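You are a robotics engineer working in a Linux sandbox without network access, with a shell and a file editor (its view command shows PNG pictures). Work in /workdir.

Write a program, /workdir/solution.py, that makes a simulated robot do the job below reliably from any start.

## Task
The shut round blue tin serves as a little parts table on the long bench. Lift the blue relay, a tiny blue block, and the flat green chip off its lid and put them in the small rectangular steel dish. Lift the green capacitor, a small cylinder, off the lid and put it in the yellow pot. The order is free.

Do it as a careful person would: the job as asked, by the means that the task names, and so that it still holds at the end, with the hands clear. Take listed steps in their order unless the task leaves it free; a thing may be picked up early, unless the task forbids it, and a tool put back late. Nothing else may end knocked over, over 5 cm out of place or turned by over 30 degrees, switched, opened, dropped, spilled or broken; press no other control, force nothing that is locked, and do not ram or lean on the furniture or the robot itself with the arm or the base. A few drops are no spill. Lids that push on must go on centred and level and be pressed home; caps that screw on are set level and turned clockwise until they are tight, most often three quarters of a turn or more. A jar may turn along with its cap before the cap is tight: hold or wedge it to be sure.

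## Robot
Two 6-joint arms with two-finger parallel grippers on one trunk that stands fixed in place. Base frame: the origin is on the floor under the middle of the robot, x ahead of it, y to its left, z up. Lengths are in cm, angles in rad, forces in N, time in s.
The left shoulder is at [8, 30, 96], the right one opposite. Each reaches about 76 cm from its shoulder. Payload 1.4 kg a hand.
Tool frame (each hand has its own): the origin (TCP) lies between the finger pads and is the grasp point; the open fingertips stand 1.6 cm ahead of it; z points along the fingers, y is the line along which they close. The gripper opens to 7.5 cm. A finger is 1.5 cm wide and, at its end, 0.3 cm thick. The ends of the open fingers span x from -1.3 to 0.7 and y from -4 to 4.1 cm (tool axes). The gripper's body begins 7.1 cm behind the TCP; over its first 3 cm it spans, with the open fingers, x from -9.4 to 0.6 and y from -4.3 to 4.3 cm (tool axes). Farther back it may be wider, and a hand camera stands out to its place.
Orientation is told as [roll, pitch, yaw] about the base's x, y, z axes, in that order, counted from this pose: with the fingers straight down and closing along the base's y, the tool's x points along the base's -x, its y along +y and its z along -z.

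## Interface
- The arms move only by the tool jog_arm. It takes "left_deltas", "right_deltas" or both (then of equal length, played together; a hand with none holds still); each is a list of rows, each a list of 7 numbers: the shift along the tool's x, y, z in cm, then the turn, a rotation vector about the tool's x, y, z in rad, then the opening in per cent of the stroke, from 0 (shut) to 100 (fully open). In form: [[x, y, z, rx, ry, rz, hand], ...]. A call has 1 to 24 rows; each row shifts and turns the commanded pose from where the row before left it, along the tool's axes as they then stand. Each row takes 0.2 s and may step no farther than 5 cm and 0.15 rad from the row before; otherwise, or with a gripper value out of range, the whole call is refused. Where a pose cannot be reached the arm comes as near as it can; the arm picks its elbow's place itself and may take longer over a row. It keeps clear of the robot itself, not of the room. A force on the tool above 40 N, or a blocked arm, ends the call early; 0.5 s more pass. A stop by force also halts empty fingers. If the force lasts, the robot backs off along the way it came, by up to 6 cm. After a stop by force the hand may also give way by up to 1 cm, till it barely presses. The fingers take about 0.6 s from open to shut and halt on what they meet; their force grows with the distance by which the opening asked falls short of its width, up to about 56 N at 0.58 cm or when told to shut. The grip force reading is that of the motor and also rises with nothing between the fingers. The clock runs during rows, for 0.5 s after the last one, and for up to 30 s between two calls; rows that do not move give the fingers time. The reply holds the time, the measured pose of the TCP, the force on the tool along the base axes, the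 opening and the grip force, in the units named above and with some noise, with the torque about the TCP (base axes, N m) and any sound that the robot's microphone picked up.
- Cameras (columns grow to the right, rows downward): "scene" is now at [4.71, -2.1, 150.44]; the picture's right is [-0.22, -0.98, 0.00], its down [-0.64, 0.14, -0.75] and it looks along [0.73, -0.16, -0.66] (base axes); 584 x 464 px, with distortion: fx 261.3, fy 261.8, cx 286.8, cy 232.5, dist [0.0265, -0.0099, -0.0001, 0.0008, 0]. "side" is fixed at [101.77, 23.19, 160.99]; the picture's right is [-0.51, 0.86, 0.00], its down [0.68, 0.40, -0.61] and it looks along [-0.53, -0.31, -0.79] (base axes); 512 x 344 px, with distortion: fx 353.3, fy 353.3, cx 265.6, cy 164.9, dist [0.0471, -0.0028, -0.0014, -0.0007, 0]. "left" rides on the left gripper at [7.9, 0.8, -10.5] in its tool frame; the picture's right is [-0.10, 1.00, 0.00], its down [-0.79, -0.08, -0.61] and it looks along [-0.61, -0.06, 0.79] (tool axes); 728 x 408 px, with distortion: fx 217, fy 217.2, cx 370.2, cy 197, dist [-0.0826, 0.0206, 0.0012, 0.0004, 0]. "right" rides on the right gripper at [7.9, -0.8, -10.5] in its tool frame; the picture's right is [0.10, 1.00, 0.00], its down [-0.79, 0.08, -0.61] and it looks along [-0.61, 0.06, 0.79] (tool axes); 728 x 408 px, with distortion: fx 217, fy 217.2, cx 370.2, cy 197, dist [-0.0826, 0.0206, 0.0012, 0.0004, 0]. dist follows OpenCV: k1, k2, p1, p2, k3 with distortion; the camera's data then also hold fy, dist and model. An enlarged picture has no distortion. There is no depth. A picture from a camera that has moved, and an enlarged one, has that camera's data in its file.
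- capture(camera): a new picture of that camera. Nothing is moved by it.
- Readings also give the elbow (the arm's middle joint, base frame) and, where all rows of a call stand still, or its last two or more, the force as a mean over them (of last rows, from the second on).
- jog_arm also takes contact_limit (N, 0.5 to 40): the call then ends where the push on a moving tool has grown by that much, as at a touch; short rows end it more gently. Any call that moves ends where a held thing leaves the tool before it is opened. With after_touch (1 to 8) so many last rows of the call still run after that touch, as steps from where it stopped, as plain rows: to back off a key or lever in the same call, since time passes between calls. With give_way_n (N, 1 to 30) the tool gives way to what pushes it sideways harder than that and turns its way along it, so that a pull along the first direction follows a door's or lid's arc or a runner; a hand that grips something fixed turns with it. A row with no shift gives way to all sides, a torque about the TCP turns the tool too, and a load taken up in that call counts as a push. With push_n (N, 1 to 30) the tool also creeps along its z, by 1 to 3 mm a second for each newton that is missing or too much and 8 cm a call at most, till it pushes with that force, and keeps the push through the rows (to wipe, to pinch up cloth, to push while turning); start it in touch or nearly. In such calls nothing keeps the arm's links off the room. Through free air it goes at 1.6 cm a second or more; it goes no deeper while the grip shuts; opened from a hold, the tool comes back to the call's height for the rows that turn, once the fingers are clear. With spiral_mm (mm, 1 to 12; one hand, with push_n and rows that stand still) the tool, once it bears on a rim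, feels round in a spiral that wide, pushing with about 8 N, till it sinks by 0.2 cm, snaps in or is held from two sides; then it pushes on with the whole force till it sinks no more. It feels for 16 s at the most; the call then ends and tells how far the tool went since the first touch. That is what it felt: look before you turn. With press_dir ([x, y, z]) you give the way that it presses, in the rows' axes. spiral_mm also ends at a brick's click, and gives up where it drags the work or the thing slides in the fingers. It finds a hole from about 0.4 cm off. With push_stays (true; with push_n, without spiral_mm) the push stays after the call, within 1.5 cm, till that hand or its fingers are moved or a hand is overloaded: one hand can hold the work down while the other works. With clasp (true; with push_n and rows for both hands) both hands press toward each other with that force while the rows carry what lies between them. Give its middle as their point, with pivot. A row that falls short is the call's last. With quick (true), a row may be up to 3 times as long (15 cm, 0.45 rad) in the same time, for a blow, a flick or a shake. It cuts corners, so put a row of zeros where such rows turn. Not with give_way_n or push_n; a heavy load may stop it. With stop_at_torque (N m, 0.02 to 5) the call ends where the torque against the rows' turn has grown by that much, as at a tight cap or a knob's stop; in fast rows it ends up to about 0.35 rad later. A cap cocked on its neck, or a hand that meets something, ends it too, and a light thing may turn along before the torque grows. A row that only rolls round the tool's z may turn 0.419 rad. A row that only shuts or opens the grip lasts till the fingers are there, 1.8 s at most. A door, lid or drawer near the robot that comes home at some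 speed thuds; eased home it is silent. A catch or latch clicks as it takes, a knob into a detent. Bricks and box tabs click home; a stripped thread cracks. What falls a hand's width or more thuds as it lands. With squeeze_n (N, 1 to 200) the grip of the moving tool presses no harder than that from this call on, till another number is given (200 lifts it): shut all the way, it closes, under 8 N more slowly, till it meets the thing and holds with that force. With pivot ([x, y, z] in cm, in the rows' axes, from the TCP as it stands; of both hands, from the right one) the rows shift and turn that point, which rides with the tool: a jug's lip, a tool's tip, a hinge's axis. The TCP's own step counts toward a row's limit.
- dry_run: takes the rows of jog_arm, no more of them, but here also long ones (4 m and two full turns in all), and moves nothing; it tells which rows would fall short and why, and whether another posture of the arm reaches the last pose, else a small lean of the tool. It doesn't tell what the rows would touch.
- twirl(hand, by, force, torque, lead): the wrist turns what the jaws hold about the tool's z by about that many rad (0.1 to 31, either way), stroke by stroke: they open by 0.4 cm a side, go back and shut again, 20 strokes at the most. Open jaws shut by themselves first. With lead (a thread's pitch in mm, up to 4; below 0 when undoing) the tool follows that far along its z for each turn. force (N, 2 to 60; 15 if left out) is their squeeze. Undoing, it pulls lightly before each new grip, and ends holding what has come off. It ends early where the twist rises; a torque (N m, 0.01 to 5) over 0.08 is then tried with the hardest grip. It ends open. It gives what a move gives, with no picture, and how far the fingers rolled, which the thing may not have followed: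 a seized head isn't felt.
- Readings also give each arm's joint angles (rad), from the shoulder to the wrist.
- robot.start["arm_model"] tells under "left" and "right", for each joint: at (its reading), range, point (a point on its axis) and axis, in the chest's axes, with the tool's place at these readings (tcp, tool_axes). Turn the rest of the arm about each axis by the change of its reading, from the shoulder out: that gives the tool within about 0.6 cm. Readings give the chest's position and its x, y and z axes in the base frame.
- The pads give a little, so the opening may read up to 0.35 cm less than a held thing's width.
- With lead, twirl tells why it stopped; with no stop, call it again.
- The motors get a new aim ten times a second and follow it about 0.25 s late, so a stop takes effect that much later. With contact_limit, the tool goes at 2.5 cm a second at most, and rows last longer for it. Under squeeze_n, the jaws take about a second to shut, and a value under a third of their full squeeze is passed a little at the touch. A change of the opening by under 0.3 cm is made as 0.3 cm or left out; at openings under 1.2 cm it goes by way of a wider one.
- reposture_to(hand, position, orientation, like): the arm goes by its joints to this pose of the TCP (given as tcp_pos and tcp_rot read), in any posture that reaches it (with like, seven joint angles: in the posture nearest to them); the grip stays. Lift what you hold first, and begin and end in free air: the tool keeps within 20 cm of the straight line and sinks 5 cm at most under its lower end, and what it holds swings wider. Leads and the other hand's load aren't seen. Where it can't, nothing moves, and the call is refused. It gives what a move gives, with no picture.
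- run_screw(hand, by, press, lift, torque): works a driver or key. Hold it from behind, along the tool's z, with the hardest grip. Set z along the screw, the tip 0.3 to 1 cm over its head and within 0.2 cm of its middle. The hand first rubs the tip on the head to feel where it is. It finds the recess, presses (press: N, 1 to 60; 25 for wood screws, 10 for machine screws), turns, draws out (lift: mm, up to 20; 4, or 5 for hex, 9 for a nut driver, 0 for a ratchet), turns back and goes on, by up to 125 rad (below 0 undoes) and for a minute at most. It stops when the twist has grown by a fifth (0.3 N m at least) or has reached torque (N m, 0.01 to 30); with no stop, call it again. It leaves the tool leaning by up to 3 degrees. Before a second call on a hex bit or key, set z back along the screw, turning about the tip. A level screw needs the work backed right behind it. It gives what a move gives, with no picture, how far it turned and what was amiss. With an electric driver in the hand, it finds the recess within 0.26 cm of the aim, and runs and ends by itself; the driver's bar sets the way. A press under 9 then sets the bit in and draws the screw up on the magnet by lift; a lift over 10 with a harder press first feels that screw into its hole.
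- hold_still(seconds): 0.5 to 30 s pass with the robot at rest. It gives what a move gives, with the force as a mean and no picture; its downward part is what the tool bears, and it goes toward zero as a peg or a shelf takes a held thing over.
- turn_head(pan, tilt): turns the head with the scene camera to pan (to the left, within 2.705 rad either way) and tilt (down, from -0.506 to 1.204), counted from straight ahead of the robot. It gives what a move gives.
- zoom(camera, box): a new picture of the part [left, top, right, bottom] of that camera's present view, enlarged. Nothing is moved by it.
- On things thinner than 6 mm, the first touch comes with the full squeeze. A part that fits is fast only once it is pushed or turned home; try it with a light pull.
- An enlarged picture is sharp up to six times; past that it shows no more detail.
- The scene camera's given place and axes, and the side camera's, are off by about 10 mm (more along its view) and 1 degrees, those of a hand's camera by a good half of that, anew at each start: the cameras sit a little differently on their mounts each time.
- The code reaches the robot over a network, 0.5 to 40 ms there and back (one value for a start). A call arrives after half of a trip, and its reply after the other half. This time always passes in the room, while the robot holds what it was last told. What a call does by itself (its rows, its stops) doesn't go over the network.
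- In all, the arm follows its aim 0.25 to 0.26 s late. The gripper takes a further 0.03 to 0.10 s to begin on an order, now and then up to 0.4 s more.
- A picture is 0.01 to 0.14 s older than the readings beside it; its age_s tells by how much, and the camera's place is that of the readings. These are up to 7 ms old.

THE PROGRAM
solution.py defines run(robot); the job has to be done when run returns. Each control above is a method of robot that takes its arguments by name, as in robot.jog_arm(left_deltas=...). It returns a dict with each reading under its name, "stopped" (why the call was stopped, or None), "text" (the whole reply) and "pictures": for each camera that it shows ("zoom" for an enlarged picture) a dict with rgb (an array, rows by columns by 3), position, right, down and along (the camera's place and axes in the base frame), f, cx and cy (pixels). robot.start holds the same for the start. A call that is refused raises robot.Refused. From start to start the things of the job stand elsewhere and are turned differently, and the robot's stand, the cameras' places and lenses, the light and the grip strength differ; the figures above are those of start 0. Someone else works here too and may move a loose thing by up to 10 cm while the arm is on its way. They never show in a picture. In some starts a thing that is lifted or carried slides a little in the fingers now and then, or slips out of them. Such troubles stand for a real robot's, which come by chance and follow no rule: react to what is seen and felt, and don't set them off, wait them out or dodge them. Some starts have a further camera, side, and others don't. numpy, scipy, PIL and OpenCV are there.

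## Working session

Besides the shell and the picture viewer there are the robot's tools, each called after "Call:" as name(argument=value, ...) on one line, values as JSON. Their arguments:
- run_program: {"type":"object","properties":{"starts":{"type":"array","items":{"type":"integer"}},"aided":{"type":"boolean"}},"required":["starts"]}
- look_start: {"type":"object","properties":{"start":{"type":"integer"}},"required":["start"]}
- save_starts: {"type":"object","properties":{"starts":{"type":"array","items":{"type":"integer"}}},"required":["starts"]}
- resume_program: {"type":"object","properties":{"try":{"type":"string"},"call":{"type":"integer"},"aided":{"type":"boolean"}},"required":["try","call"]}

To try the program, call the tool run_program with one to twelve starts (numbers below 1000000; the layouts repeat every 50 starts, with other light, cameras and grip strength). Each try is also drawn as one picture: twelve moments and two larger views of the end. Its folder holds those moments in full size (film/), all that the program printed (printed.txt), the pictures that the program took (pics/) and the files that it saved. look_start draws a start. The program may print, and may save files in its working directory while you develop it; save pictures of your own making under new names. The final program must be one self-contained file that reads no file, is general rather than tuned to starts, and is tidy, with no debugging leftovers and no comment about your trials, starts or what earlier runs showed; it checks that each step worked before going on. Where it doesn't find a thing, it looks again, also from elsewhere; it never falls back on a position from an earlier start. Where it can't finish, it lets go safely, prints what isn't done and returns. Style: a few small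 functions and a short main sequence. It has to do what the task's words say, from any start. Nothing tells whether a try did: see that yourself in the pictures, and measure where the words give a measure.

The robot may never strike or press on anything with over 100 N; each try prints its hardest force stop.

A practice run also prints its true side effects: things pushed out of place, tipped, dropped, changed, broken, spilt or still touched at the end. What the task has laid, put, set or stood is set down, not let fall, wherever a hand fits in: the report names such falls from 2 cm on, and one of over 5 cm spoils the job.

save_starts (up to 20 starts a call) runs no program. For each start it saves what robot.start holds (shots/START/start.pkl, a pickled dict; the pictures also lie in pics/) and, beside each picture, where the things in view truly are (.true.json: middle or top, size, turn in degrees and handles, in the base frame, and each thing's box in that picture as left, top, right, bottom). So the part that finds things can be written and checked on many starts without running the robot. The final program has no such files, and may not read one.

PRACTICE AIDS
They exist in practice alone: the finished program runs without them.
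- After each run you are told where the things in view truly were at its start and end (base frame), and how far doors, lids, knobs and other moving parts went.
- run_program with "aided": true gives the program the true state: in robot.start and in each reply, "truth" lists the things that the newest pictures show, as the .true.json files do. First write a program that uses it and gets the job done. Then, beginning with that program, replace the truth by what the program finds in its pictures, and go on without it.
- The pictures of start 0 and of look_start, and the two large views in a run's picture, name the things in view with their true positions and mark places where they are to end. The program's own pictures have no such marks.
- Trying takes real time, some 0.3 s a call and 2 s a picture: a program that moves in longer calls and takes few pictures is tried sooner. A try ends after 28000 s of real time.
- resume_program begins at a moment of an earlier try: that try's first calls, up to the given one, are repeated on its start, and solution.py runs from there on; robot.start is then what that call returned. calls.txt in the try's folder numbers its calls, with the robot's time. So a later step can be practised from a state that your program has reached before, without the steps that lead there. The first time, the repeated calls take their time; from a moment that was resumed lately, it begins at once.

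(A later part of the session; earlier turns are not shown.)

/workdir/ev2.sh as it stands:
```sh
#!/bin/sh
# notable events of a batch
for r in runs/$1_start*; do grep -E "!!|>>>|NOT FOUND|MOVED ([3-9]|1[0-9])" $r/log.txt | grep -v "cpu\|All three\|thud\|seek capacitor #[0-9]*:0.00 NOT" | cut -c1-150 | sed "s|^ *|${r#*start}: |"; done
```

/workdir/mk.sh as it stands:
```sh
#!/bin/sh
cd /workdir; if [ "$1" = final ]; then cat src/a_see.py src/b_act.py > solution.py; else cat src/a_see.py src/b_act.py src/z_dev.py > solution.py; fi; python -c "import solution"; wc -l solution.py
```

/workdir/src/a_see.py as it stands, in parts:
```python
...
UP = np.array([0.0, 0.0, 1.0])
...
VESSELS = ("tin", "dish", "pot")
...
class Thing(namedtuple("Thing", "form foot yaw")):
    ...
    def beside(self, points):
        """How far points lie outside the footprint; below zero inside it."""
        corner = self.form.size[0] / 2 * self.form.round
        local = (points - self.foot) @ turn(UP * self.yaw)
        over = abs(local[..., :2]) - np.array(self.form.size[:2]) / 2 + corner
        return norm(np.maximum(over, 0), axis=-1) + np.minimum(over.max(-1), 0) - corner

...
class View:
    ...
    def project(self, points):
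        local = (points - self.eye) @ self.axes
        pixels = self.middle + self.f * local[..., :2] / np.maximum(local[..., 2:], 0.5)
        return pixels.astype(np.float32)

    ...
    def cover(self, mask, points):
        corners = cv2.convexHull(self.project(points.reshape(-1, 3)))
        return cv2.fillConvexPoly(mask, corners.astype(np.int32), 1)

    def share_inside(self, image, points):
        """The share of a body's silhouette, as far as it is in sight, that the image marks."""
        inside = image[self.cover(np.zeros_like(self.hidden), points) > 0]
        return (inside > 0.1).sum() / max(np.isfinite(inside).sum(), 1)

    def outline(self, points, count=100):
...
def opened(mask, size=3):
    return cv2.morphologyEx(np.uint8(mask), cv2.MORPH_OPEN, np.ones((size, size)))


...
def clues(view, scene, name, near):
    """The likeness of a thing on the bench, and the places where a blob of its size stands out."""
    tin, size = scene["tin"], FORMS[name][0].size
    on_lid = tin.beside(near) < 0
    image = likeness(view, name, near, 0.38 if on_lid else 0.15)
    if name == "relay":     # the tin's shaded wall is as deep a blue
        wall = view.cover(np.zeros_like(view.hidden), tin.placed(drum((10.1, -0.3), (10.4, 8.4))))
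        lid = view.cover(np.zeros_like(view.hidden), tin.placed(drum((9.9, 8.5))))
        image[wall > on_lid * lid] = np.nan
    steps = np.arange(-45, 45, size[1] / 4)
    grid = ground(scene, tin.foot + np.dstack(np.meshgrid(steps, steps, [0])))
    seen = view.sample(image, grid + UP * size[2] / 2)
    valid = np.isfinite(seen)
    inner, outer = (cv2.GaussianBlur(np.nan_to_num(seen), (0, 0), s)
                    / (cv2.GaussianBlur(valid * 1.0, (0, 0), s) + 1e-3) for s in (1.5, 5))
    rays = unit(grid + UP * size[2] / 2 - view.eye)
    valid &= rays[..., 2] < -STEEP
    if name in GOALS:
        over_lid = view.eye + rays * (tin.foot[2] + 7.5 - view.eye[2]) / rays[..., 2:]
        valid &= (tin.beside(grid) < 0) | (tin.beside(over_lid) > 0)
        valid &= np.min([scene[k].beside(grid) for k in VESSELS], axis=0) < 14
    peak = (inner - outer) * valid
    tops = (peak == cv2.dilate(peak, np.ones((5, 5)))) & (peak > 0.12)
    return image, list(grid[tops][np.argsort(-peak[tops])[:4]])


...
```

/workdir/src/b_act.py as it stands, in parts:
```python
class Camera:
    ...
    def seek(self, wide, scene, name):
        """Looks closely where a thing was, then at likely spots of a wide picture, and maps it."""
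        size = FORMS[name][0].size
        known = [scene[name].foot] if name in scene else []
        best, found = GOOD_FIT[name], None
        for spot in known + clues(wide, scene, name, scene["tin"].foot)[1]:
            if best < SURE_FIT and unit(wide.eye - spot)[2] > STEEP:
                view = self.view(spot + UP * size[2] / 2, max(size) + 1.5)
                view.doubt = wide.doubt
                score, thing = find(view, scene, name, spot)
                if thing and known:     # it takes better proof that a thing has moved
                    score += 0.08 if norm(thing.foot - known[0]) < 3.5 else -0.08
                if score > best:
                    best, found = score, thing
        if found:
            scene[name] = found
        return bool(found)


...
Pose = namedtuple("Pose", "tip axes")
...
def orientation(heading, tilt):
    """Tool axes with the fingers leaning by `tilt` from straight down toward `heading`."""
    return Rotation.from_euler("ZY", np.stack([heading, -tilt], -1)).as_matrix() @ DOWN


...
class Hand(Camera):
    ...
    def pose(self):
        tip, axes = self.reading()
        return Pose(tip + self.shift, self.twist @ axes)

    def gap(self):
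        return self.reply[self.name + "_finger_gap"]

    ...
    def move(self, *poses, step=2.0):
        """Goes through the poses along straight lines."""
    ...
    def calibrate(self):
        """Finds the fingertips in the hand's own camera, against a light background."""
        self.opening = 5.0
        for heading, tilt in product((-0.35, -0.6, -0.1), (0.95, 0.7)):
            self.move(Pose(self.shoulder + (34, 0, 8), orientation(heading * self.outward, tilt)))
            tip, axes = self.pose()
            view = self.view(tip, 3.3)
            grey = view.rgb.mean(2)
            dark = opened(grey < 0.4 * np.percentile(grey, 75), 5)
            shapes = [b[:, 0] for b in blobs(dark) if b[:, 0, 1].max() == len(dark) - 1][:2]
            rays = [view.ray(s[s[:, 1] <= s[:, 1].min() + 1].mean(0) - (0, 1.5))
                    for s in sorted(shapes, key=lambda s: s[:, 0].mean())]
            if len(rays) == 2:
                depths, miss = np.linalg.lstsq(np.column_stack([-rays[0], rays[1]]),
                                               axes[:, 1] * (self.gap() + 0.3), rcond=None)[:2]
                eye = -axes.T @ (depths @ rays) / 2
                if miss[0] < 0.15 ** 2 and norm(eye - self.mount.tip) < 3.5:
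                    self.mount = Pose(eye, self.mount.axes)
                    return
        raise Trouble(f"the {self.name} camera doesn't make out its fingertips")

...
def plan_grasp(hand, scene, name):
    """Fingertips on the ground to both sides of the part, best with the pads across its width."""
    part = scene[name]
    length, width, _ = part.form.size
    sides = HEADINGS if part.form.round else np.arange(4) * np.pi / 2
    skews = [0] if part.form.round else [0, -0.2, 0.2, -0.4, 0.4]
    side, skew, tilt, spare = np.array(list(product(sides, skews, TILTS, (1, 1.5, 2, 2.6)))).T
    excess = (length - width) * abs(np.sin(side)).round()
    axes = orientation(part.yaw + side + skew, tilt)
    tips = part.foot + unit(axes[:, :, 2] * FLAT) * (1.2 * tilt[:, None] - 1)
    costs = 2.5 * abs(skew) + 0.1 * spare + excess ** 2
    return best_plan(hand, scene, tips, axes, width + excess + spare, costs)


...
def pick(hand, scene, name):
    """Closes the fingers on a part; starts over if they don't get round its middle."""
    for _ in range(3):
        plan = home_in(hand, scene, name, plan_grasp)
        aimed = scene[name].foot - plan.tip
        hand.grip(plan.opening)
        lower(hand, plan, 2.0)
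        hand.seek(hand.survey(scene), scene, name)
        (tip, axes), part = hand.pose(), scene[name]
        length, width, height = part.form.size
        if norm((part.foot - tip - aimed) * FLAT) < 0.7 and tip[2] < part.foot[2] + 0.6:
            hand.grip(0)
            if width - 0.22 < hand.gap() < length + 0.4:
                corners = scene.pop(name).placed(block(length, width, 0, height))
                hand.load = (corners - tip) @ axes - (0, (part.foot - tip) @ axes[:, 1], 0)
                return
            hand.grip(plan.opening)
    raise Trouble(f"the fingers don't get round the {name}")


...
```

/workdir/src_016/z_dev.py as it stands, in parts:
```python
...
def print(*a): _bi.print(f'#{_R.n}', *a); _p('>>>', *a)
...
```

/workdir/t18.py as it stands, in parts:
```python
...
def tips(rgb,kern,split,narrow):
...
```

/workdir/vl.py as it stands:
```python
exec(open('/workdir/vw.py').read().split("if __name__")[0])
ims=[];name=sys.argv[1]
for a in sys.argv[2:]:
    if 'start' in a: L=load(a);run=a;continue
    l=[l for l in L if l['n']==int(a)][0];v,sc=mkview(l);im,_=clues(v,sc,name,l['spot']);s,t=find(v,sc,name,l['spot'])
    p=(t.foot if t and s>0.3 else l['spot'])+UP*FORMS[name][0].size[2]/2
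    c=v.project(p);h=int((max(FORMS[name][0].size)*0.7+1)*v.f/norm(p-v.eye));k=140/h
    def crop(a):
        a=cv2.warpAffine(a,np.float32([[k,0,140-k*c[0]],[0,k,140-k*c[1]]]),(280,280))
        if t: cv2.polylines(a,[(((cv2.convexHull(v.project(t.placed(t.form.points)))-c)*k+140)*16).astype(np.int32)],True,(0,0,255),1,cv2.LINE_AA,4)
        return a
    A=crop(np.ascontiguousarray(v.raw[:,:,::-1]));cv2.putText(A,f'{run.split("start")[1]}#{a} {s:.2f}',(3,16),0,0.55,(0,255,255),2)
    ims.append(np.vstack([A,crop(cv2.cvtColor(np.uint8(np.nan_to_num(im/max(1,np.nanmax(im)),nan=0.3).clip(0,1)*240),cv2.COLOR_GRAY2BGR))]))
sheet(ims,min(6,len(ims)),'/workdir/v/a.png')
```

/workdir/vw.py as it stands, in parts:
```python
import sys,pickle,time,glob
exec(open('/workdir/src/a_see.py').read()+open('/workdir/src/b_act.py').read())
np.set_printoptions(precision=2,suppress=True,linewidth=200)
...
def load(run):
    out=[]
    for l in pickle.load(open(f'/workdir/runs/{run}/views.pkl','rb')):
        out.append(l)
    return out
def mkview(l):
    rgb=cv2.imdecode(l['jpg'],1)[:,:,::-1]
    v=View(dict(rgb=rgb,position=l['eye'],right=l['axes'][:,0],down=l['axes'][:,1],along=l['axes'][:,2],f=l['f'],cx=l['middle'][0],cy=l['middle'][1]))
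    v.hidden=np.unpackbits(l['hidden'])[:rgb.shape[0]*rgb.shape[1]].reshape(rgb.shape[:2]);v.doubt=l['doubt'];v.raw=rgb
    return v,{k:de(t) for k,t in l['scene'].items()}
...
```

```bash
cd /workdir && python - <<'E'
def sub(path, pairs):
    s = open(path).read()
    for a, b in pairs:
        assert s.count(a) == 1, a
        s = s.replace(a, b)
    open(path, 'w').write(s)
sub('src/b_act.py', [
('''        """Finds the fingertips in the hand's own camera, against a light background."""
        self.opening = 5.0
        for heading, tilt in product((-0.35, -0.6, -0.1), (0.95, 0.7)):
            self.move(Pose(self.shoulder + (34, 0, 8), orientation(heading * self.outward, tilt)))
            tip, axes = self.pose()
            view = self.view(tip, 3.3)
            grey = view.rgb.mean(2)
            dark = opened(grey < 0.4 * np.percentile(grey, 75), 5)
''', '''        """Finds the fingertips in the hand's own camera: they alone stay dark as it turns."""
        self.opening, lightest = 5.0, 0
        for count, heading in enumerate((-0.2, -0.35, -0.5, -0.1, -0.6, -0.3)):
            axes = orientation(heading * self.outward, 0.95 - 0.06 * count)
            self.move(Pose(self.shoulder + (34, 0, 8), axes))
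            tip, axes = self.pose()
            view = self.view(tip, 3.3)
            lightest = np.maximum(lightest, view.rgb.mean(2))
            dark = opened(lightest < 0.4 * np.percentile(lightest, 75), 5)
'''),
('''            if len(rays) == 2:
''', '''            if len(rays) == 2 and count >= 2:
'''),
('''    costs = 2.5 * abs(skew) + 0.1 * spare + excess ** 2
''', '''    costs = 2.5 * abs(skew) + 0.1 * spare + 2 * excess
'''),
('''hand.gap() < length + 0.4:''', '''hand.gap() < length + 0.9:'''),
('''                if score > best:
                    best, found = score, thing
''', '''                if score > best:
                    best, found = score, thing
                    if known and norm(thing.foot - known[0]) < 0.6:
                        break
'''),
])
sub('src/a_see.py', [
('''        """The share of a body's silhouette, as far as it is in sight, that the image marks."""
        inside = image[self.cover(np.zeros_like(self.hidden), points) > 0]
        return (inside > 0.1).sum() / max(np.isfinite(inside).sum(), 1)
''', '''        """The share of a body's unhidden silhouette that the image marks; 0 if it is cut off."""
        pixels = self.project(points)
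        if (pixels < 0).any() or (pixels > image.shape[::-1]).any():
            return 0
        inside = image[self.cover(np.zeros_like(self.hidden), points) > 0]
        return (inside > 0.1).sum() / max(np.isfinite(inside).sum(), 1)
'''),
])
E
cat > t19.py <<'E'
exec(open('/workdir/t18.py').read().split("rows=[]")[0])
for r in sorted(glob.glob('runs/01[2-7]_start*')):
    L=open(r+'/log.txt').read()
    n=[int(x) for x in re.findall(r'calibrated .* calls (\d+)',L)]
    if len(n)==1: n.append(12)
    fs=sorted(glob.glob(r+'/pics/0*_zoom.png'))
    a=n[0]//2;b=n[1]//2
    for side,g in (('L',fs[:a]),('R',fs[a:a+b])):
        if len(g)<3: continue
        ims=[cv2.imread(f)[:,:,::-1] for f in g]
        ref=tips(ims[0 if len(g)==6 else -1],(5,5),1,0)
        t=tips(np.max(ims,axis=0),(5,5),0,0)
        print(r[5:],side,len(g),(t-ref)[:,:2].ravel(),t[:,2],{i.shape for i in ims})
E
python t19.py; cat ev.py
```

```text
012_start16 L 3 [0. 0. 0. 0.] [51. 40.] {(409, 728, 3)}
012_start20 L 3 [0. 0. 0. 0.] [54. 47.] {(409, 728, 3)}
014_start71 L 3 [0. 0. 0. 0.] [53. 40.] {(409, 728, 3)}
014_start71 R 3 [ 0.    0.82  2.5  -0.99] [42. 47.] {(409, 728, 3)}
015_start107 R 3 [0. 0. 0. 0.] [38. 48.] {(409, 728, 3)}
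015_start124 L 3 [0. 0. 0. 0.] [52. 42.] {(409, 728, 3)}
015_start71 L 3 [0. 0. 0. 0.] [53. 40.] {(409, 728, 3)}
015_start71 R 3 [ 0.    0.82  2.5  -0.99] [42. 47.] {(409, 728, 3)}
017_start115 R 6 [0.5  0.03 0.   0.  ] [48. 42.] {(409, 728, 3)}
017_start116 L 3 [0. 0. 0. 0.] [46. 43.] {(409, 728, 3)}
017_start119 L 3 [0. 0. 0. 0.] [50. 42.] {(409, 728, 3)}
017_start121 R 3 [0. 0. 0. 0.] [42. 45.] {(409, 728, 3)}
# python ev.py NAME RUNS [OTHER]: re-run find(NAME) on the views logged for NAME (or OTHER)
exec(open('vw.py').read().split("if __name__")[0])
from multiprocessing import Pool
cv2.setNumThreads(1)
name=sys.argv[1]; runs=sorted(r[5:] for a in sys.argv[2].split(',') for r in glob.glob('runs/'+a)); other=sys.argv[3] if len(sys.argv)>3 else name
def true_foot(l,sc,name,L):
    t=l['truth'].get(TN[name]); tin=l['truth'][TN['tin']]
    if t['centre'][2]>90: t=L[-1]['truth'][TN[name]]
    if name in('chip','relay') and 'dish' in sc and t['centre'][2]<82: return ground(sc,sc['dish'].foot+np.array(t['centre'])-l['truth'][TN['dish']]['centre'])
    return ground(sc,sc['tin'].foot+np.array(t['centre'])-np.array(tin['centre']))
def job(run):
  out=[];L=load(run)
  for l in L:
    if other not in l['fits']: continue
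    v,sc=mkview(l); c=true_foot(l,sc,name,L)
    s,t=find(v,sc,name,l['spot']); tol=1.5 if name in GOALS else 4
    out.append(dict(id=f"{run[1:3]}/{run.split('start')[1]}#{l['n']}",aimed=norm((l['spot']-c)*FLAT)<2*tol,s=s,ok=t is not None and norm((t.foot-c)*FLAT)<tol,err=norm((t.foot-c)*FLAT) if t else 99,form=t and [f is t.form for f in FORMS[name]].index(True),was=l['fits'][other][0],lid=c[2]-sc['tin'].foot[2]>5,head=l['eye'][2]>140))
  return out
with Pool(2) as P: res=sum(P.map(job,runs,1),[])
f=lambda r:f"{r['id']}:{r['s']:.2f}"+(f"f{r['form']}" if r['form'] else '')
if other==name:
 for lid in (1,0):
  for head in (1,0):
    T=[r for r in res if r['aimed'] and r['ok'] and r['lid']==lid and r['head']==head]
    if T: print('lid' if lid else 'off','head' if head else 'hand',len(T),'score',np.percentile([r['s'] for r in T],[0,2,10,50]),'was',np.percentile([r['was'] for r in T],[0,2,10,50]),'forms',np.bincount([r['form'] for r in T]),'\n    low',*[f(r) for r in sorted(T,key=lambda r:r['s'])[:6]])
 print('missed',*[f(r) for r in res if r['aimed'] and not r['ok']][:20])
print('false',*[f(r)+f"({r['err']:.1f})" for r in sorted(res,key=lambda r:-r['s']) if not r['ok'] and r['s']>0.3][:14])
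```

```bash
cd /workdir && python - <<'E'
import glob,collections
from PIL import Image
print(collections.Counter(Image.open(f).size for f in glob.glob('runs/017_start1[12]*/pics/*_zoom.png')).most_common(12))
E
set -f; for n in capacitor relay chip; do echo "== $n"; python ev.py $n '01[67]_start*' | cut -c1-330; done
```

```text
[((728, 409), 581), ((584, 462), 383)]
== capacitor
lid head 47 score [0.82 0.83 0.86 0.91] was [0.82 0.83 0.86 0.91] forms [47] 
    low 17/118#125:0.82 17/118#72:0.83 17/118#192:0.84 16/108#66:0.84 16/108#112:0.85 16/100#65:0.87
lid hand 184 score [0.36 0.71 0.83 0.93] was [0.36 0.71 0.83 0.93] forms [184] 
    low 17/118#180:0.36 17/118#181:0.64 17/118#161:0.65 17/118#142:0.70 17/127#118:0.71 16/101#131:0.71
missed 16/100#155:0.00 16/101#156:0.00 16/102#151:0.00 16/103#146:0.00 16/104#104:0.00 16/104#150:0.00 16/106#151:0.00 16/108#151:0.00 16/109#141:0.00 16/110#156:0.00 16/111#150:0.00 16/112#147:0.00 16/113#151:0.00 17/116#149:0.00 17/117#152:0.00 17/118#144:0.41f1 17/118#162:0.38f1 17/118#231:0.43f1 17/119#149:0.05 17/120#141:0.
false 17/118#145:0.65f1(3.0) 17/127#109:0.60f1(25.7) 17/118#183:0.56f1(2.7) 17/117#153:0.56(41.8) 17/118#163:0.56f1(2.7) 16/101#117:0.54f1(26.9) 17/127#113:0.48f1(25.6) 17/126#158:0.46(42.2) 17/116#150:0.46f1(42.2) 16/102#152:0.44f1(42.4) 17/123#152:0.44(41.8) 17/127#157:0.43f1(42.5) 17/118#231:0.43f1(19.1) 17/118#144:0.41f1(4.0
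== relay
lid head 48 score [0.79 0.82 0.88 0.92] was [0.79 0.82 0.88 0.92] forms [48] 
    low 17/126#18:0.79 17/123#13:0.82 16/101#15:0.85 17/118#71:0.85 17/118#17:0.88 17/126#63:0.88
lid hand 127 score [0.76 0.78 0.82 0.89] was [0.76 0.78 0.82 0.89] forms [127] 
    low 16/102#84:0.76 17/118#32:0.76 16/112#82:0.77 17/126#86:0.78 16/106#85:0.79 17/126#29:0.80
off head 50 score [0.56 0.61 0.76 0.87] was [0.56 0.61 0.76 0.87] forms [47  2  1] 
    low 17/128#108:0.56 17/128#149:0.61 17/128#107:0.61 17/128#150:0.66f2 16/102#110:0.73 16/102#150:0.76
off hand 28 score [0.83 0.84 0.84 0.91] was [0.83 0.84 0.84 0.91] forms [19  9] 
    low 17/121#299:0.83f1 17/121#281:0.84f1 17/121#233:0.84f1 17/121#251:0.84f1 17/121#317:0.84f1 17/121#215:0.85f1
missed
false
== chip
lid head 23 score [0.86 0.88 0.91 0.95] was [0.86 0.88 0.91 0.95] forms [23] 
    low 17/123#12:0.86 16/111#15:0.91 16/103#13:0.91 16/112#17:0.93 17/119#17:0.93 17/127#13:0.93
lid hand 77 score [0.54 0.81 0.94 0.96] was [0.54 0.81 0.94 0.96] forms [77] 
    low 16/108#40:0.54 16/108#41:0.69 17/118#31:0.92 16/100#38:0.93 16/104#36:0.93 16/111#37:0.93
off head 80 score [0.64 0.68 0.71 0.87] was [0.64 0.68 0.71 0.87] forms [80] 
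    low 17/128#147:0.64 17/126#113:0.68 17/126#114:0.68 16/100#62:0.69 17/123#60:0.69 17/123#149:0.70
off hand 51 score [0.43 0.68 0.81 0.85] was [0.43 0.68 0.81 0.85] forms [51] 
    low 16/113#91:0.43 16/113#87:0.68 16/113#86:0.71 16/109#86:0.79 17/117#97:0.81 17/116#92:0.81
missed
false
```

```bash
cd /workdir && python vl.py capacitor 017_start127 109 113 017_start117 153 016_start101 117 017_start118 145 231; grep -n "seek capacitor" runs/017_start127/log.txt | cut -c1-120
```

```text
8:      seek capacitor #15:0.93 foot [48.95 -8.9  86.48] dz -0.02 yaw 0 h 2.8
15:      seek capacitor #20:0.92 foot [49.12 -8.89 86.7 ] dz 0.19 yaw 0 h 2.8
20:      seek capacitor #25:0.93 foot [49.11 -8.82 86.86] dz 0.35 yaw -0 h 2.8
45:      seek capacitor #59:0.93 foot [48.94 -8.86 86.49] dz -0.02 yaw 0 h 2.8
51:      seek capacitor #63:0.92 foot [49.33 -9.   86.65] dz 0.13 yaw 0 h 2.8
55:      seek capacitor #67:0.94 foot [49.26 -8.99 86.74] dz 0.22 yaw -0 h 2.8
86:      seek capacitor #105:0.92 foot [48.94 -8.82 86.5 ] dz -0.01 yaw 0 h 2.8
92:      seek capacitor #108:0.00 #109:0.60 NOT FOUND
94:      seek capacitor #112:0.14 #113:0.48 NOT FOUND
96:      seek capacitor #116:0.31 #117:0.35 #118:0.71 foot [57.17 -5.34 86.82] dz 0.17 yaw -0 h 2.8 MOVED 8.9
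99:      seek capacitor #121:0.97 foot [57.28 -5.5  86.86] dz 0.22 yaw 0 h 2.8
102:      seek capacitor #124:0.98 foot [57.24 -5.54 86.87] dz 0.23 yaw -0 h 2.8
107:      seek capacitor #135:0.80 foot [57.35 -5.5  86.68] dz 0.05 yaw -0 h 2.8
127:      seek capacitor #156:0.00 #157:0.43 NOT FOUND
```

View /workdir/v/a.png

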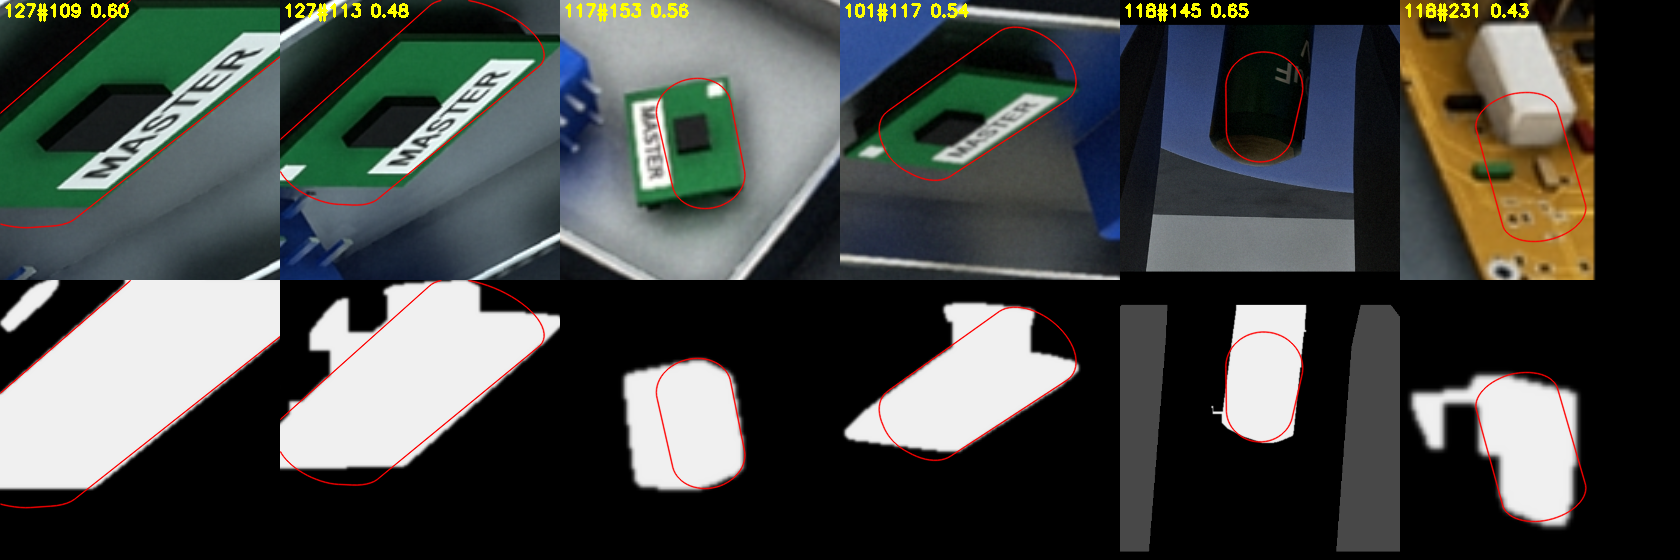

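```bash
cd /workdir && python - <<'E'
def sub(path, pairs):
    s = open(path).read()
    for a, b in pairs:
        assert s.count(a) == 1, a
        s = s.replace(a, b)
    open(path, 'w').write(s)
sub('src/a_see.py', [
('''        valid &= np.min([scene[k].beside(grid) for k in VESSELS], axis=0) < 14
''', '''        valid &= np.min([scene[k].beside(grid) for k in VESSELS], axis=0) < 14
    if name == "capacitor" and "chip" in scene:     # the chip is as green
        valid &= scene["chip"].beside(grid) > 1.5
'''),
])
E
./mk.sh
```

```text
855 solution.py
```

Call:
run_program(starts=[115,118,121,129,150,151,152,153,154,155,156,157], aided=true)

```text
start 115: the program ran to its end; ended at 140 s after 151 calls; force stops 0; side effects: none; picture: runs/018_start115/film.png
truly, at the start (base frame, cm): bulged capacitor middle [50.9, -3.9, 88.2], turned 180.0 degrees; yellow pot middle [49.7, -16.4, 83.0], turned -101.0 degrees; relay middle [48.7, 4.0, 87.8], turned -180.0 degrees; screw dish middle [50.8, 23.6, 78.9], turned -99.0 degrees; memory chip middle [55.0, 7.8, 87.3], turned -180.0 degrees; lid middle [55.0, 1.0, 86.8], turned -180.0 degrees; biscuit tin middle [55.0, 1.0, 82.2], turned -180.0 degrees; power board middle [74.0, -48.0, 81.3], turned -87.0 degrees; timing board middle [63.0, -66.0, 80.6], turned -85.0 degrees
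truly, at the end (base frame, cm): bulged capacitor middle [49.6, -16.7, 79.2], turned 176.0 degrees; yellow pot middle [49.7, -16.4, 83.0], turned -101.0 degrees; relay middle [51.0, 25.8, 79.3], turned -179.0 degrees; screw dish middle [50.9, 23.6, 78.9], turned -99.0 degrees; memory chip middle [51.3, 21.9, 78.7], turned 170.0 degrees; lid middle [55.0, 1.0, 86.8], turned 180.0 degrees
#151 All three parts are in place.
#151 cpu 14 s

start 118: the program ran to its end; ended at 185 s after 218 calls; force stops 0; side effects: none; picture: runs/018_start118/film.png
truly, at the start (base frame, cm): bulged capacitor middle [50.9, -3.9, 88.2], turned 180.0 degrees; yellow pot middle [74.2, -23.6, 83.0], turned -153.0 degrees; relay middle [48.7, 4.0, 87.8], turned -180.0 degrees; screw dish middle [64.9, 23.0, 78.9], turned -102.0 degrees; memory chip middle [55.0, 7.8, 87.3], turned -180.0 degrees; lid middle [55.0, 1.0, 86.8], turned -180.0 degrees; biscuit tin middle [55.0, 1.0, 82.2], turned -180.0 degrees; power board middle [74.0, -48.0, 81.3], turned -87.0 degrees; timing board middle [63.0, -66.0, 80.6], turned -85.0 degrees
truly, at the end (base frame, cm): bulged capacitor middle [73.7, -22.9, 79.2], turned 90.0 degrees; yellow pot middle [74.5, -23.6, 83.0], turned -153.0 degrees; relay middle [65.3, 25.1, 79.3], turned 176.0 degrees; screw dish middle [65.2, 23.0, 78.9], turned -103.0 degrees; memory chip middle [65.5, 21.4, 78.7], turned 166.0 degrees; lid middle [55.0, 1.0, 86.8], turned -180.0 degrees
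#218 All three parts are in place.
#218 cpu 18 s

start 121: the program ran to its end; ended at 142 s after 156 calls; force stops 0; side effects: none; picture: runs/018_start121/film.png
truly, at the start (base frame, cm): bulged capacitor middle [45.9, -3.9, 88.2], turned 180.0 degrees; yellow pot middle [62.7, -17.1, 83.0], turned -84.0 degrees; relay middle [43.7, 4.0, 87.8], turned -180.0 degrees; screw dish middle [62.5, 20.2, 78.9], turned 73.0 degrees; memory chip middle [50.0, 7.8, 87.3], turned -180.0 degrees; lid middle [50.0, 1.0, 86.8], turned -180.0 degrees; biscuit tin middle [50.0, 1.0, 82.2], turned -180.0 degrees; power board middle [69.0, -48.0, 81.3], turned -87.0 degrees; timing board middle [58.0, -66.0, 80.6], turned -85.0 degrees
truly, at the end (base frame, cm): bulged capacitor middle [63.5, -15.8, 79.2], turned 64.0 degrees; yellow pot middle [63.0, -17.1, 83.0], turned -83.0 degrees; relay middle [63.2, 22.2, 79.3], turned 169.0 degrees; screw dish middle [62.8, 20.2, 78.9], turned 73.0 degrees; memory chip middle [62.7, 18.4, 78.7], turned 159.0 degrees; lid middle [50.0, 1.0, 86.8], turned 180.0 degrees; biscuit tin middle [50.0, 1.0, 82.2], turned -180.0 degrees; power board middle [69.0, -48.0, 81.3], turned -87.0 degrees
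#156 All three parts are in place.
#156 cpu 13 s

start 129: the program ran to its end; ended at 144 s after 166 calls; force stops 0; side effects: none; picture: runs/018_start129/film.png
truly, at the start (base frame, cm): bulged capacitor middle [50.9, -3.9, 88.2], turned 180.0 degrees; yellow pot middle [68.9, -17.0, 83.0], turned 31.0 degrees; relay middle [48.7, 4.0, 87.8], turned -180.0 degrees; screw dish middle [63.5, 18.7, 78.9], turned -7.0 degrees; memory chip middle [55.0, 7.8, 87.3], turned -180.0 degrees; lid middle [55.0, 1.0, 86.8], turned -180.0 degrees; biscuit tin middle [55.0, 1.0, 82.2], turned -180.0 degrees; power board middle [74.0, -48.0, 81.3], turned -87.0 degrees; timing board middle [63.0, -66.0, 80.6], turned -85.0 degrees
truly, at the end (base frame, cm): bulged capacitor middle [69.6, -17.4, 79.2], turned 157.0 degrees; yellow pot middle [69.3, -16.9, 83.0], turned 31.0 degrees; relay middle [65.6, 17.4, 79.3], turned 163.0 degrees; screw dish middle [64.0, 18.6, 78.9], turned -7.0 degrees; memory chip middle [62.2, 18.8, 78.7], turned 170.0 degrees; lid middle [55.0, 1.0, 86.8], turned -180.0 degrees
#166 All three parts are in place.
#166 cpu 14 s

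start 150: the program ran to its end; ended at 141 s after 159 calls; force stops 0; side effects: none; picture: runs/018_start150/film.png
truly, at the start (base frame, cm): bulged capacitor middle [50.9, -3.9, 88.2], turned 180.0 degrees; yellow pot middle [67.0, -23.4, 83.0], turned -103.0 degrees; relay middle [48.7, 4.0, 87.8], turned -180.0 degrees; screw dish middle [67.1, 19.5, 78.9], turned -65.0 degrees; memory chip middle [55.0, 7.8, 87.3], turned -180.0 degrees; lid middle [55.0, 1.0, 86.8], turned -180.0 degrees; biscuit tin middle [55.0, 1.0, 82.2], turned -180.0 degrees; power board middle [74.0, -48.0, 81.3], turned -87.0 degrees; timing board middle [63.0, -66.0, 80.6], turned -85.0 degrees
truly, at the end (base frame, cm): bulged capacitor middle [68.0, -22.5, 79.2], turned -51.0 degrees; yellow pot middle [67.5, -23.5, 83.0], turned -102.0 degrees; relay middle [65.9, 21.9, 79.3], turned -153.0 degrees; screw dish middle [67.3, 19.5, 78.9], turned -66.0 degrees; memory chip middle [68.5, 17.9, 78.7], turned 176.0 degrees; lid middle [55.0, 1.0, 86.8], turned 180.0 degrees
#159 All three parts are in place.
#159 cpu 11 s

start 151: the program ran to its end; ended at 139 s after 160 calls; force stops 0; side effects: none; picture: runs/018_start151/film.png
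truly, at the start (base frame, cm): bulged capacitor middle [50.9, -3.9, 88.2], turned 180.0 degrees; yellow pot middle [63.9, -16.5, 83.0], turned 38.0 degrees; relay middle [48.7, 4.0, 87.8], turned -180.0 degrees; screw dish middle [64.6, 24.6, 78.9], turned -84.0 degrees; memory chip middle [55.0, 7.8, 87.3], turned -180.0 degrees; lid middle [55.0, 1.0, 86.8], turned -180.0 degrees; biscuit tin middle [55.0, 1.0, 82.2], turned -180.0 degrees; power board middle [74.0, -48.0, 81.3], turned -87.0 degrees; timing board middle [63.0, -66.0, 80.6], turned -85.0 degrees
truly, at the end (base frame, cm): bulged capacitor middle [63.3, -15.9, 79.8], turned -102.0 degrees; yellow pot middle [63.9, -16.5, 83.0], turned 39.0 degrees; relay middle [64.3, 26.7, 79.3], turned -169.0 degrees; screw dish middle [64.8, 24.6, 78.9], turned -84.0 degrees; memory chip middle [64.9, 23.0, 78.7], turned -178.0 degrees; lid middle [55.0, 1.0, 86.8], turned -180.0 degrees
#160 All three parts are in place.
#160 cpu 13 s

start 152: the program ran to its end; ended at 136 s after 154 calls; force stops 0; side effects: none; picture: runs/018_start152/film.png
truly, at the start (base frame, cm): bulged capacitor middle [45.9, -8.9, 88.2], turned 180.0 degrees; yellow pot middle [68.2, -23.1, 83.0], turned -30.0 degrees; relay middle [43.7, -1.0, 87.8], turned -180.0 degrees; screw dish middle [48.4, 14.0, 78.9], turned 159.0 degrees; memory chip middle [50.0, 2.8, 87.3], turned -180.0 degrees; lid middle [50.0, -4.0, 86.8], turned -180.0 degrees; biscuit tin middle [50.0, -4.0, 82.2], turned -180.0 degrees; power board middle [69.0, -53.0, 81.3], turned -87.0 degrees
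truly, at the end (base frame, cm): bulged capacitor middle [68.4, -22.5, 79.2], turned -132.0 degrees; yellow pot middle [68.4, -23.1, 83.0], turned -29.0 degrees; relay middle [50.6, 13.2, 79.3], turned 161.0 degrees; screw dish middle [48.6, 13.9, 78.9], turned 159.0 degrees; memory chip middle [47.4, 14.6, 78.7], turned 179.0 degrees; lid middle [50.0, -4.0, 86.8], turned 180.0 degrees; biscuit tin middle [50.0, -4.0, 82.2], turned 180.0 degrees
#154 All three parts are in place.
#154 cpu 13 s

start 153: the program ran to its end; ended at 140 s after 152 calls; force stops 0; side effects: none; picture: runs/018_start153/film.png
truly, at the start (base frame, cm): bulged capacitor middle [50.9, -8.9, 88.2], turned 180.0 degrees; yellow pot middle [71.9, -25.1, 83.0], turned -152.0 degrees; relay middle [48.7, -1.0, 87.8], turned -180.0 degrees; screw dish middle [61.6, 20.3, 78.9], turned 23.0 degrees; memory chip middle [55.0, 2.8, 87.3], turned -180.0 degrees; lid middle [55.0, -4.0, 86.8], turned -180.0 degrees; biscuit tin middle [55.0, -4.0, 82.2], turned -180.0 degrees; power board middle [74.0, -53.0, 81.3], turned -87.0 degrees
truly, at the end (base frame, cm): bulged capacitor middle [71.8, -25.0, 79.2], turned -157.0 degrees; yellow pot middle [72.1, -25.1, 83.0], turned -152.0 degrees; relay middle [63.1, 21.2, 79.3], turned -162.0 degrees; screw dish middle [61.7, 20.6, 78.9], turned 24.0 degrees; memory chip middle [59.8, 20.1, 78.7], turned -165.0 degrees; lid middle [55.1, -4.0, 86.8], turned 180.0 degrees; biscuit tin middle [55.1, -4.0, 82.2], turned 180.0 degrees
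#152 All three parts are in place.
#152 cpu 12 s

start 154: the program ran to its end; ended at 143 s after 154 calls; force stops 0; side effects: none; picture: runs/018_start154/film.png
truly, at the start (base frame, cm): bulged capacitor middle [50.9, -8.9, 88.2], turned 180.0 degrees; yellow pot middle [74.3, -22.7, 83.0], turned -107.0 degrees; relay middle [48.7, -1.0, 87.8], turned -180.0 degrees; screw dish middle [68.3, 19.4, 78.9], turned 90.0 degrees; memory chip middle [55.0, 2.8, 87.3], turned -180.0 degrees; lid middle [55.0, -4.0, 86.8], turned -180.0 degrees; biscuit tin middle [55.0, -4.0, 82.2], turned -180.0 degrees; power board middle [74.0, -53.0, 81.3], turned -87.0 degrees
truly, at the end (base frame, cm): bulged capacitor middle [74.5, -22.1, 79.2], turned -155.0 degrees; yellow pot middle [74.5, -22.7, 83.0], turned -107.0 degrees; relay middle [68.0, 21.7, 79.3], turned -172.0 degrees; screw dish middle [68.6, 19.4, 78.9], turned 89.0 degrees; memory chip middle [69.0, 17.8, 78.7], turned 179.0 degrees; lid middle [55.1, -4.0, 86.8], turned 180.0 degrees; biscuit tin middle [55.1, -4.0, 82.2], turned 180.0 degrees
#154 All three parts are in place.
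#154 cpu 10 s

start 155: the program ran to its end; ended at 140 s after 155 calls; force stops 0; side effects: none; picture: runs/018_start155/film.png
truly, at the start (base frame, cm): bulged capacitor middle [50.9, -3.9, 88.2], turned 180.0 degrees; yellow pot middle [72.3, -13.1, 83.0], turned 150.0 degrees; relay middle [48.7, 4.0, 87.8], turned -180.0 degrees; screw dish middle [60.9, 22.6, 78.9], turned 29.0 degrees; memory chip middle [55.0, 7.8, 87.3], turned -180.0 degrees; lid middle [55.0, 1.0, 86.8], turned -180.0 degrees; biscuit tin middle [55.0, 1.0, 82.2], turned -180.0 degrees; power board middle [74.0, -48.0, 81.3], turned -87.0 degrees; timing board middle [63.0, -66.0, 80.6], turned -85.0 degrees
truly, at the end (base frame, cm): bulged capacitor middle [71.3, -11.8, 79.2], turned 125.0 degrees; yellow pot middle [72.5, -13.1, 83.0], turned 150.0 degrees; relay middle [62.4, 23.9, 79.3], turned -150.0 degrees; screw dish middle [61.3, 22.6, 78.9], turned 29.0 degrees; memory chip middle [59.8, 21.6, 78.7], turned -175.0 degrees; lid middle [55.0, 1.0, 86.8], turned 180.0 degrees
#155 All three parts are in place.
#155 cpu 12 s

start 156: the program ran to its end; ended at 147 s after 158 calls; force stops 0; side effects: none; picture: runs/018_start156/film.png
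truly, at the start (base frame, cm): bulged capacitor middle [50.9, -8.9, 88.2], turned 180.0 degrees; yellow pot middle [71.1, -21.3, 83.0], turned 140.0 degrees; relay middle [48.7, -1.0, 87.8], turned -180.0 degrees; screw dish middle [63.1, 20.2, 78.9], turned -27.0 degrees; memory chip middle [55.0, 2.8, 87.3], turned -180.0 degrees; lid middle [55.0, -4.0, 86.8], turned -180.0 degrees; biscuit tin middle [55.0, -4.0, 82.2], turned -180.0 degrees; power board middle [74.0, -53.0, 81.3], turned -87.0 degrees
truly, at the end (base frame, cm): bulged capacitor middle [71.6, -21.0, 79.8], turned 141.0 degrees; yellow pot middle [71.3, -21.3, 83.0], turned 139.0 degrees; relay middle [65.1, 19.5, 79.3], turned 161.0 degrees; screw dish middle [63.4, 20.2, 78.9], turned -27.0 degrees; memory chip middle [62.1, 20.9, 78.7], turned 179.0 degrees; lid middle [55.0, -4.0, 86.8], turned 180.0 degrees; biscuit tin middle [55.0, -4.0, 82.2], turned 180.0 degrees
#158 All three parts are in place.
#158 cpu 12 s

start 157: the program ran to its end; ended at 143 s after 151 calls; force stops 0; side effects: none; picture: runs/018_start157/film.png
truly, at the start (base frame, cm): bulged capacitor middle [45.9, -3.9, 88.2], turned 180.0 degrees; yellow pot middle [60.2, -24.3, 83.0], turned -120.0 degrees; relay middle [43.7, 4.0, 87.8], turned -180.0 degrees; screw dish middle [52.8, 17.3, 78.9], turned 177.0 degrees; memory chip middle [50.0, 7.8, 87.3], turned -180.0 degrees; lid middle [50.0, 1.0, 86.8], turned -180.0 degrees; biscuit tin middle [50.0, 1.0, 82.2], turned -180.0 degrees; power board middle [69.0, -48.0, 81.3], turned -87.0 degrees; timing board middle [58.0, -66.0, 80.6], turned -85.0 degrees
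truly, at the end (base frame, cm): bulged capacitor middle [60.0, -24.9, 79.2], turned 168.0 degrees; yellow pot middle [60.6, -24.2, 83.0], turned -120.0 degrees; relay middle [54.5, 17.3, 79.3], turned 177.0 degrees; screw dish middle [52.8, 17.3, 78.9], turned 176.0 degrees; memory chip middle [50.7, 17.5, 78.7], turned 178.0 degrees; lid middle [50.0, 1.0, 86.8], turned 180.0 degrees; biscuit tin middle [50.0, 1.0, 82.2], turned 180.0 degrees; power board middle [69.0, -48.0, 81.3], turned -87.0 degrees
#151 All three parts are in place.
#151 cpu 13 s
```

```bash
cd /workdir && ./ev2.sh 018; grep -h calibrated runs/018_start*/log.txt | awk '{print $NF}' | sort | uniq -c; grep "seek capacitor\|grip 0\|home_in" runs/018_start118/log.txt | cut -c1-150
```

```text
118: seek chip #32:0.93 foot [60.74  6.09 86.71] dz -0.03 yaw -1 h 0.9 MOVED 6.0
118: seek relay #38:0.14 #39:0.20 #40:0.16 #41:0.00 #42:0.00 NOT FOUND
118: seek capacitor #43:0.23 #44:0.00 #45:0.23 #46:0.50 #47:0.52 NOT FOUND
118: seek chip  NOT FOUND
118: seek capacitor #218:0.35 NOT FOUND
129: seek chip #32:0.81 #33:0.81 #34:0.82 #35:0.49 #36:0.05 foot [59.6   6.23 86.58] dz -0.05 yaw 7 h 0.9 MOVED 7.1
129: seek relay #41:0.12 #42:0.20 #43:0.15 #44:0.00 #45:0.00 NOT FOUND
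129: seek chip  NOT FOUND
151: seek capacitor #123:0.90 foot [57.15 -6.48 88.05] dz -0.08 yaw -0 h 2.8 MOVED 5.7
     24 6
      seek capacitor #24:0.80 foot [50.92 -2.29 86.7 ] dz -0.05 yaw 0 h 2.8
 home_in left chip
      seek capacitor #29:0.91 foot [50.51 -1.69 86.93] dz 0.17 yaw 0 h 2.8
      seek capacitor #34:0.92 foot [50.43 -1.57 87.1 ] dz 0.34 yaw 0 h 2.8
      seek capacitor #43:0.23 #44:0.00 #45:0.23 #46:0.50 #47:0.52 NOT FOUND
   #60 grip 0.00 -> gap 2.12 force 12.5 tip moved [-0.18 -0.13  0.01]
 home_in left dish
      seek capacitor #87:0.85 foot [50.92 -2.28 86.7 ] dz -0.04 yaw 0 h 2.8 MOVED 1.0
 home_in left relay
      seek capacitor #91:0.91 foot [50.71 -1.76 86.88] dz 0.12 yaw 0 h 2.8
      seek capacitor #95:0.92 foot [50.53 -1.66 86.91] dz 0.16 yaw 0 h 2.8
      seek capacitor #99:0.90 foot [50.53 -1.72 86.89] dz 0.13 yaw -0 h 2.8
   #109 grip 0.00 -> gap 1.58 force 7.7 tip moved [ 0.03 -0.18  0.03]
 home_in left dish
      seek capacitor #139:0.84 foot [50.92 -2.26 86.71] dz -0.04 yaw 0 h 2.8
 home_in right capacitor
      seek capacitor #142:0.93 foot [50.93 -2.11 86.83] dz 0.08 yaw -0 h 2.8
      seek capacitor #145:0.93 foot [50.91 -2.09 86.91] dz 0.15 yaw 0 h 2.8
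      seek capacitor #156:0.46 #157:0.66 #158:0.58 #159:0.66 foot [51.97 -2.17 86.57] dz -0.23 yaw -0 h 2.8 MOVED 1.1
 home_in right capacitor
      seek capacitor #162:0.93 foot [50.97 -2.11 86.87] dz 0.11 yaw -0 h 2.8 MOVED 1.0
      seek capacitor #165:0.94 foot [50.89 -2.1  86.93] dz 0.18 yaw 0 h 2.8
      seek capacitor #175:0.51 #176:0.65 #177:0.58 #178:0.45 foot [51.95 -2.25 86.52] dz -0.27 yaw -0 h 2.8 MOVED 1.2
 home_in right capacitor
      seek capacitor #181:0.92 foot [50.99 -2.1  86.88] dz 0.12 yaw -0 h 2.8 MOVED 1.0
      seek capacitor #184:0.94 foot [50.87 -2.09 86.94] dz 0.19 yaw -0 h 2.8
      seek capacitor #194:0.63 #195:0.64 #196:0.66 #197:0.59 foot [51.54 -2.18 86.63] dz -0.15 yaw -0 h 2.8
   #198 grip 0.00 -> gap 1.46 force 13.3 tip moved [ 0.05  0.13 -0.05]
 home_in right pot
      seek capacitor #218:0.35 NOT FOUND
```

```bash
cd /workdir && python vl.py capacitor 018_start118 156 157 175 176 194 196; python - <<'E'
exec(open('/workdir/vw.py').read().split("if __name__")[0])
L=load('018_start118');l=[l for l in L if l['n']==156][0];v,sc=mkview(l)
c=v.project(sc['capacitor'].foot+UP*1.2).astype(int);print(c)
print(v.rgb[c[1],c[0]-80:c[0]+81:10].round().T)
c=v.project(sc['capacitor'].foot+UP*0).astype(int);print(c)
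print(v.rgb[max(c[1]-70,0):c[1]+71:10,c[0]].round().T)
E
```

```text
[363 196]
[[ 49.  51.  50.  51.  50.   1.   4.   4.   2.  57.  53.  24.  48.  46.  47.  11.   9.]
 [ 68.  68.  67.  67.  65.   3.  14.  15.  16.  62.  54.  23.  63.  63.  64.  14.  11.]
 [114. 113. 111. 110. 105.   2.   7.  10.  10.  54.  49.  20. 104. 104. 105.  18.  13.]]
[365 146]
[[17. 14. 12. 14.  2.  3.  3.  1.  1.  1.  2.  1.  2.  3.  3.]
 [41. 36. 34. 33. 21. 20. 17. 13. 14. 13. 15. 14. 14. 15. 15.]
 [85. 80. 74. 73. 14.  8.  9.  8. 10.  9. 10. 10. 10. 10.  7.]]
```

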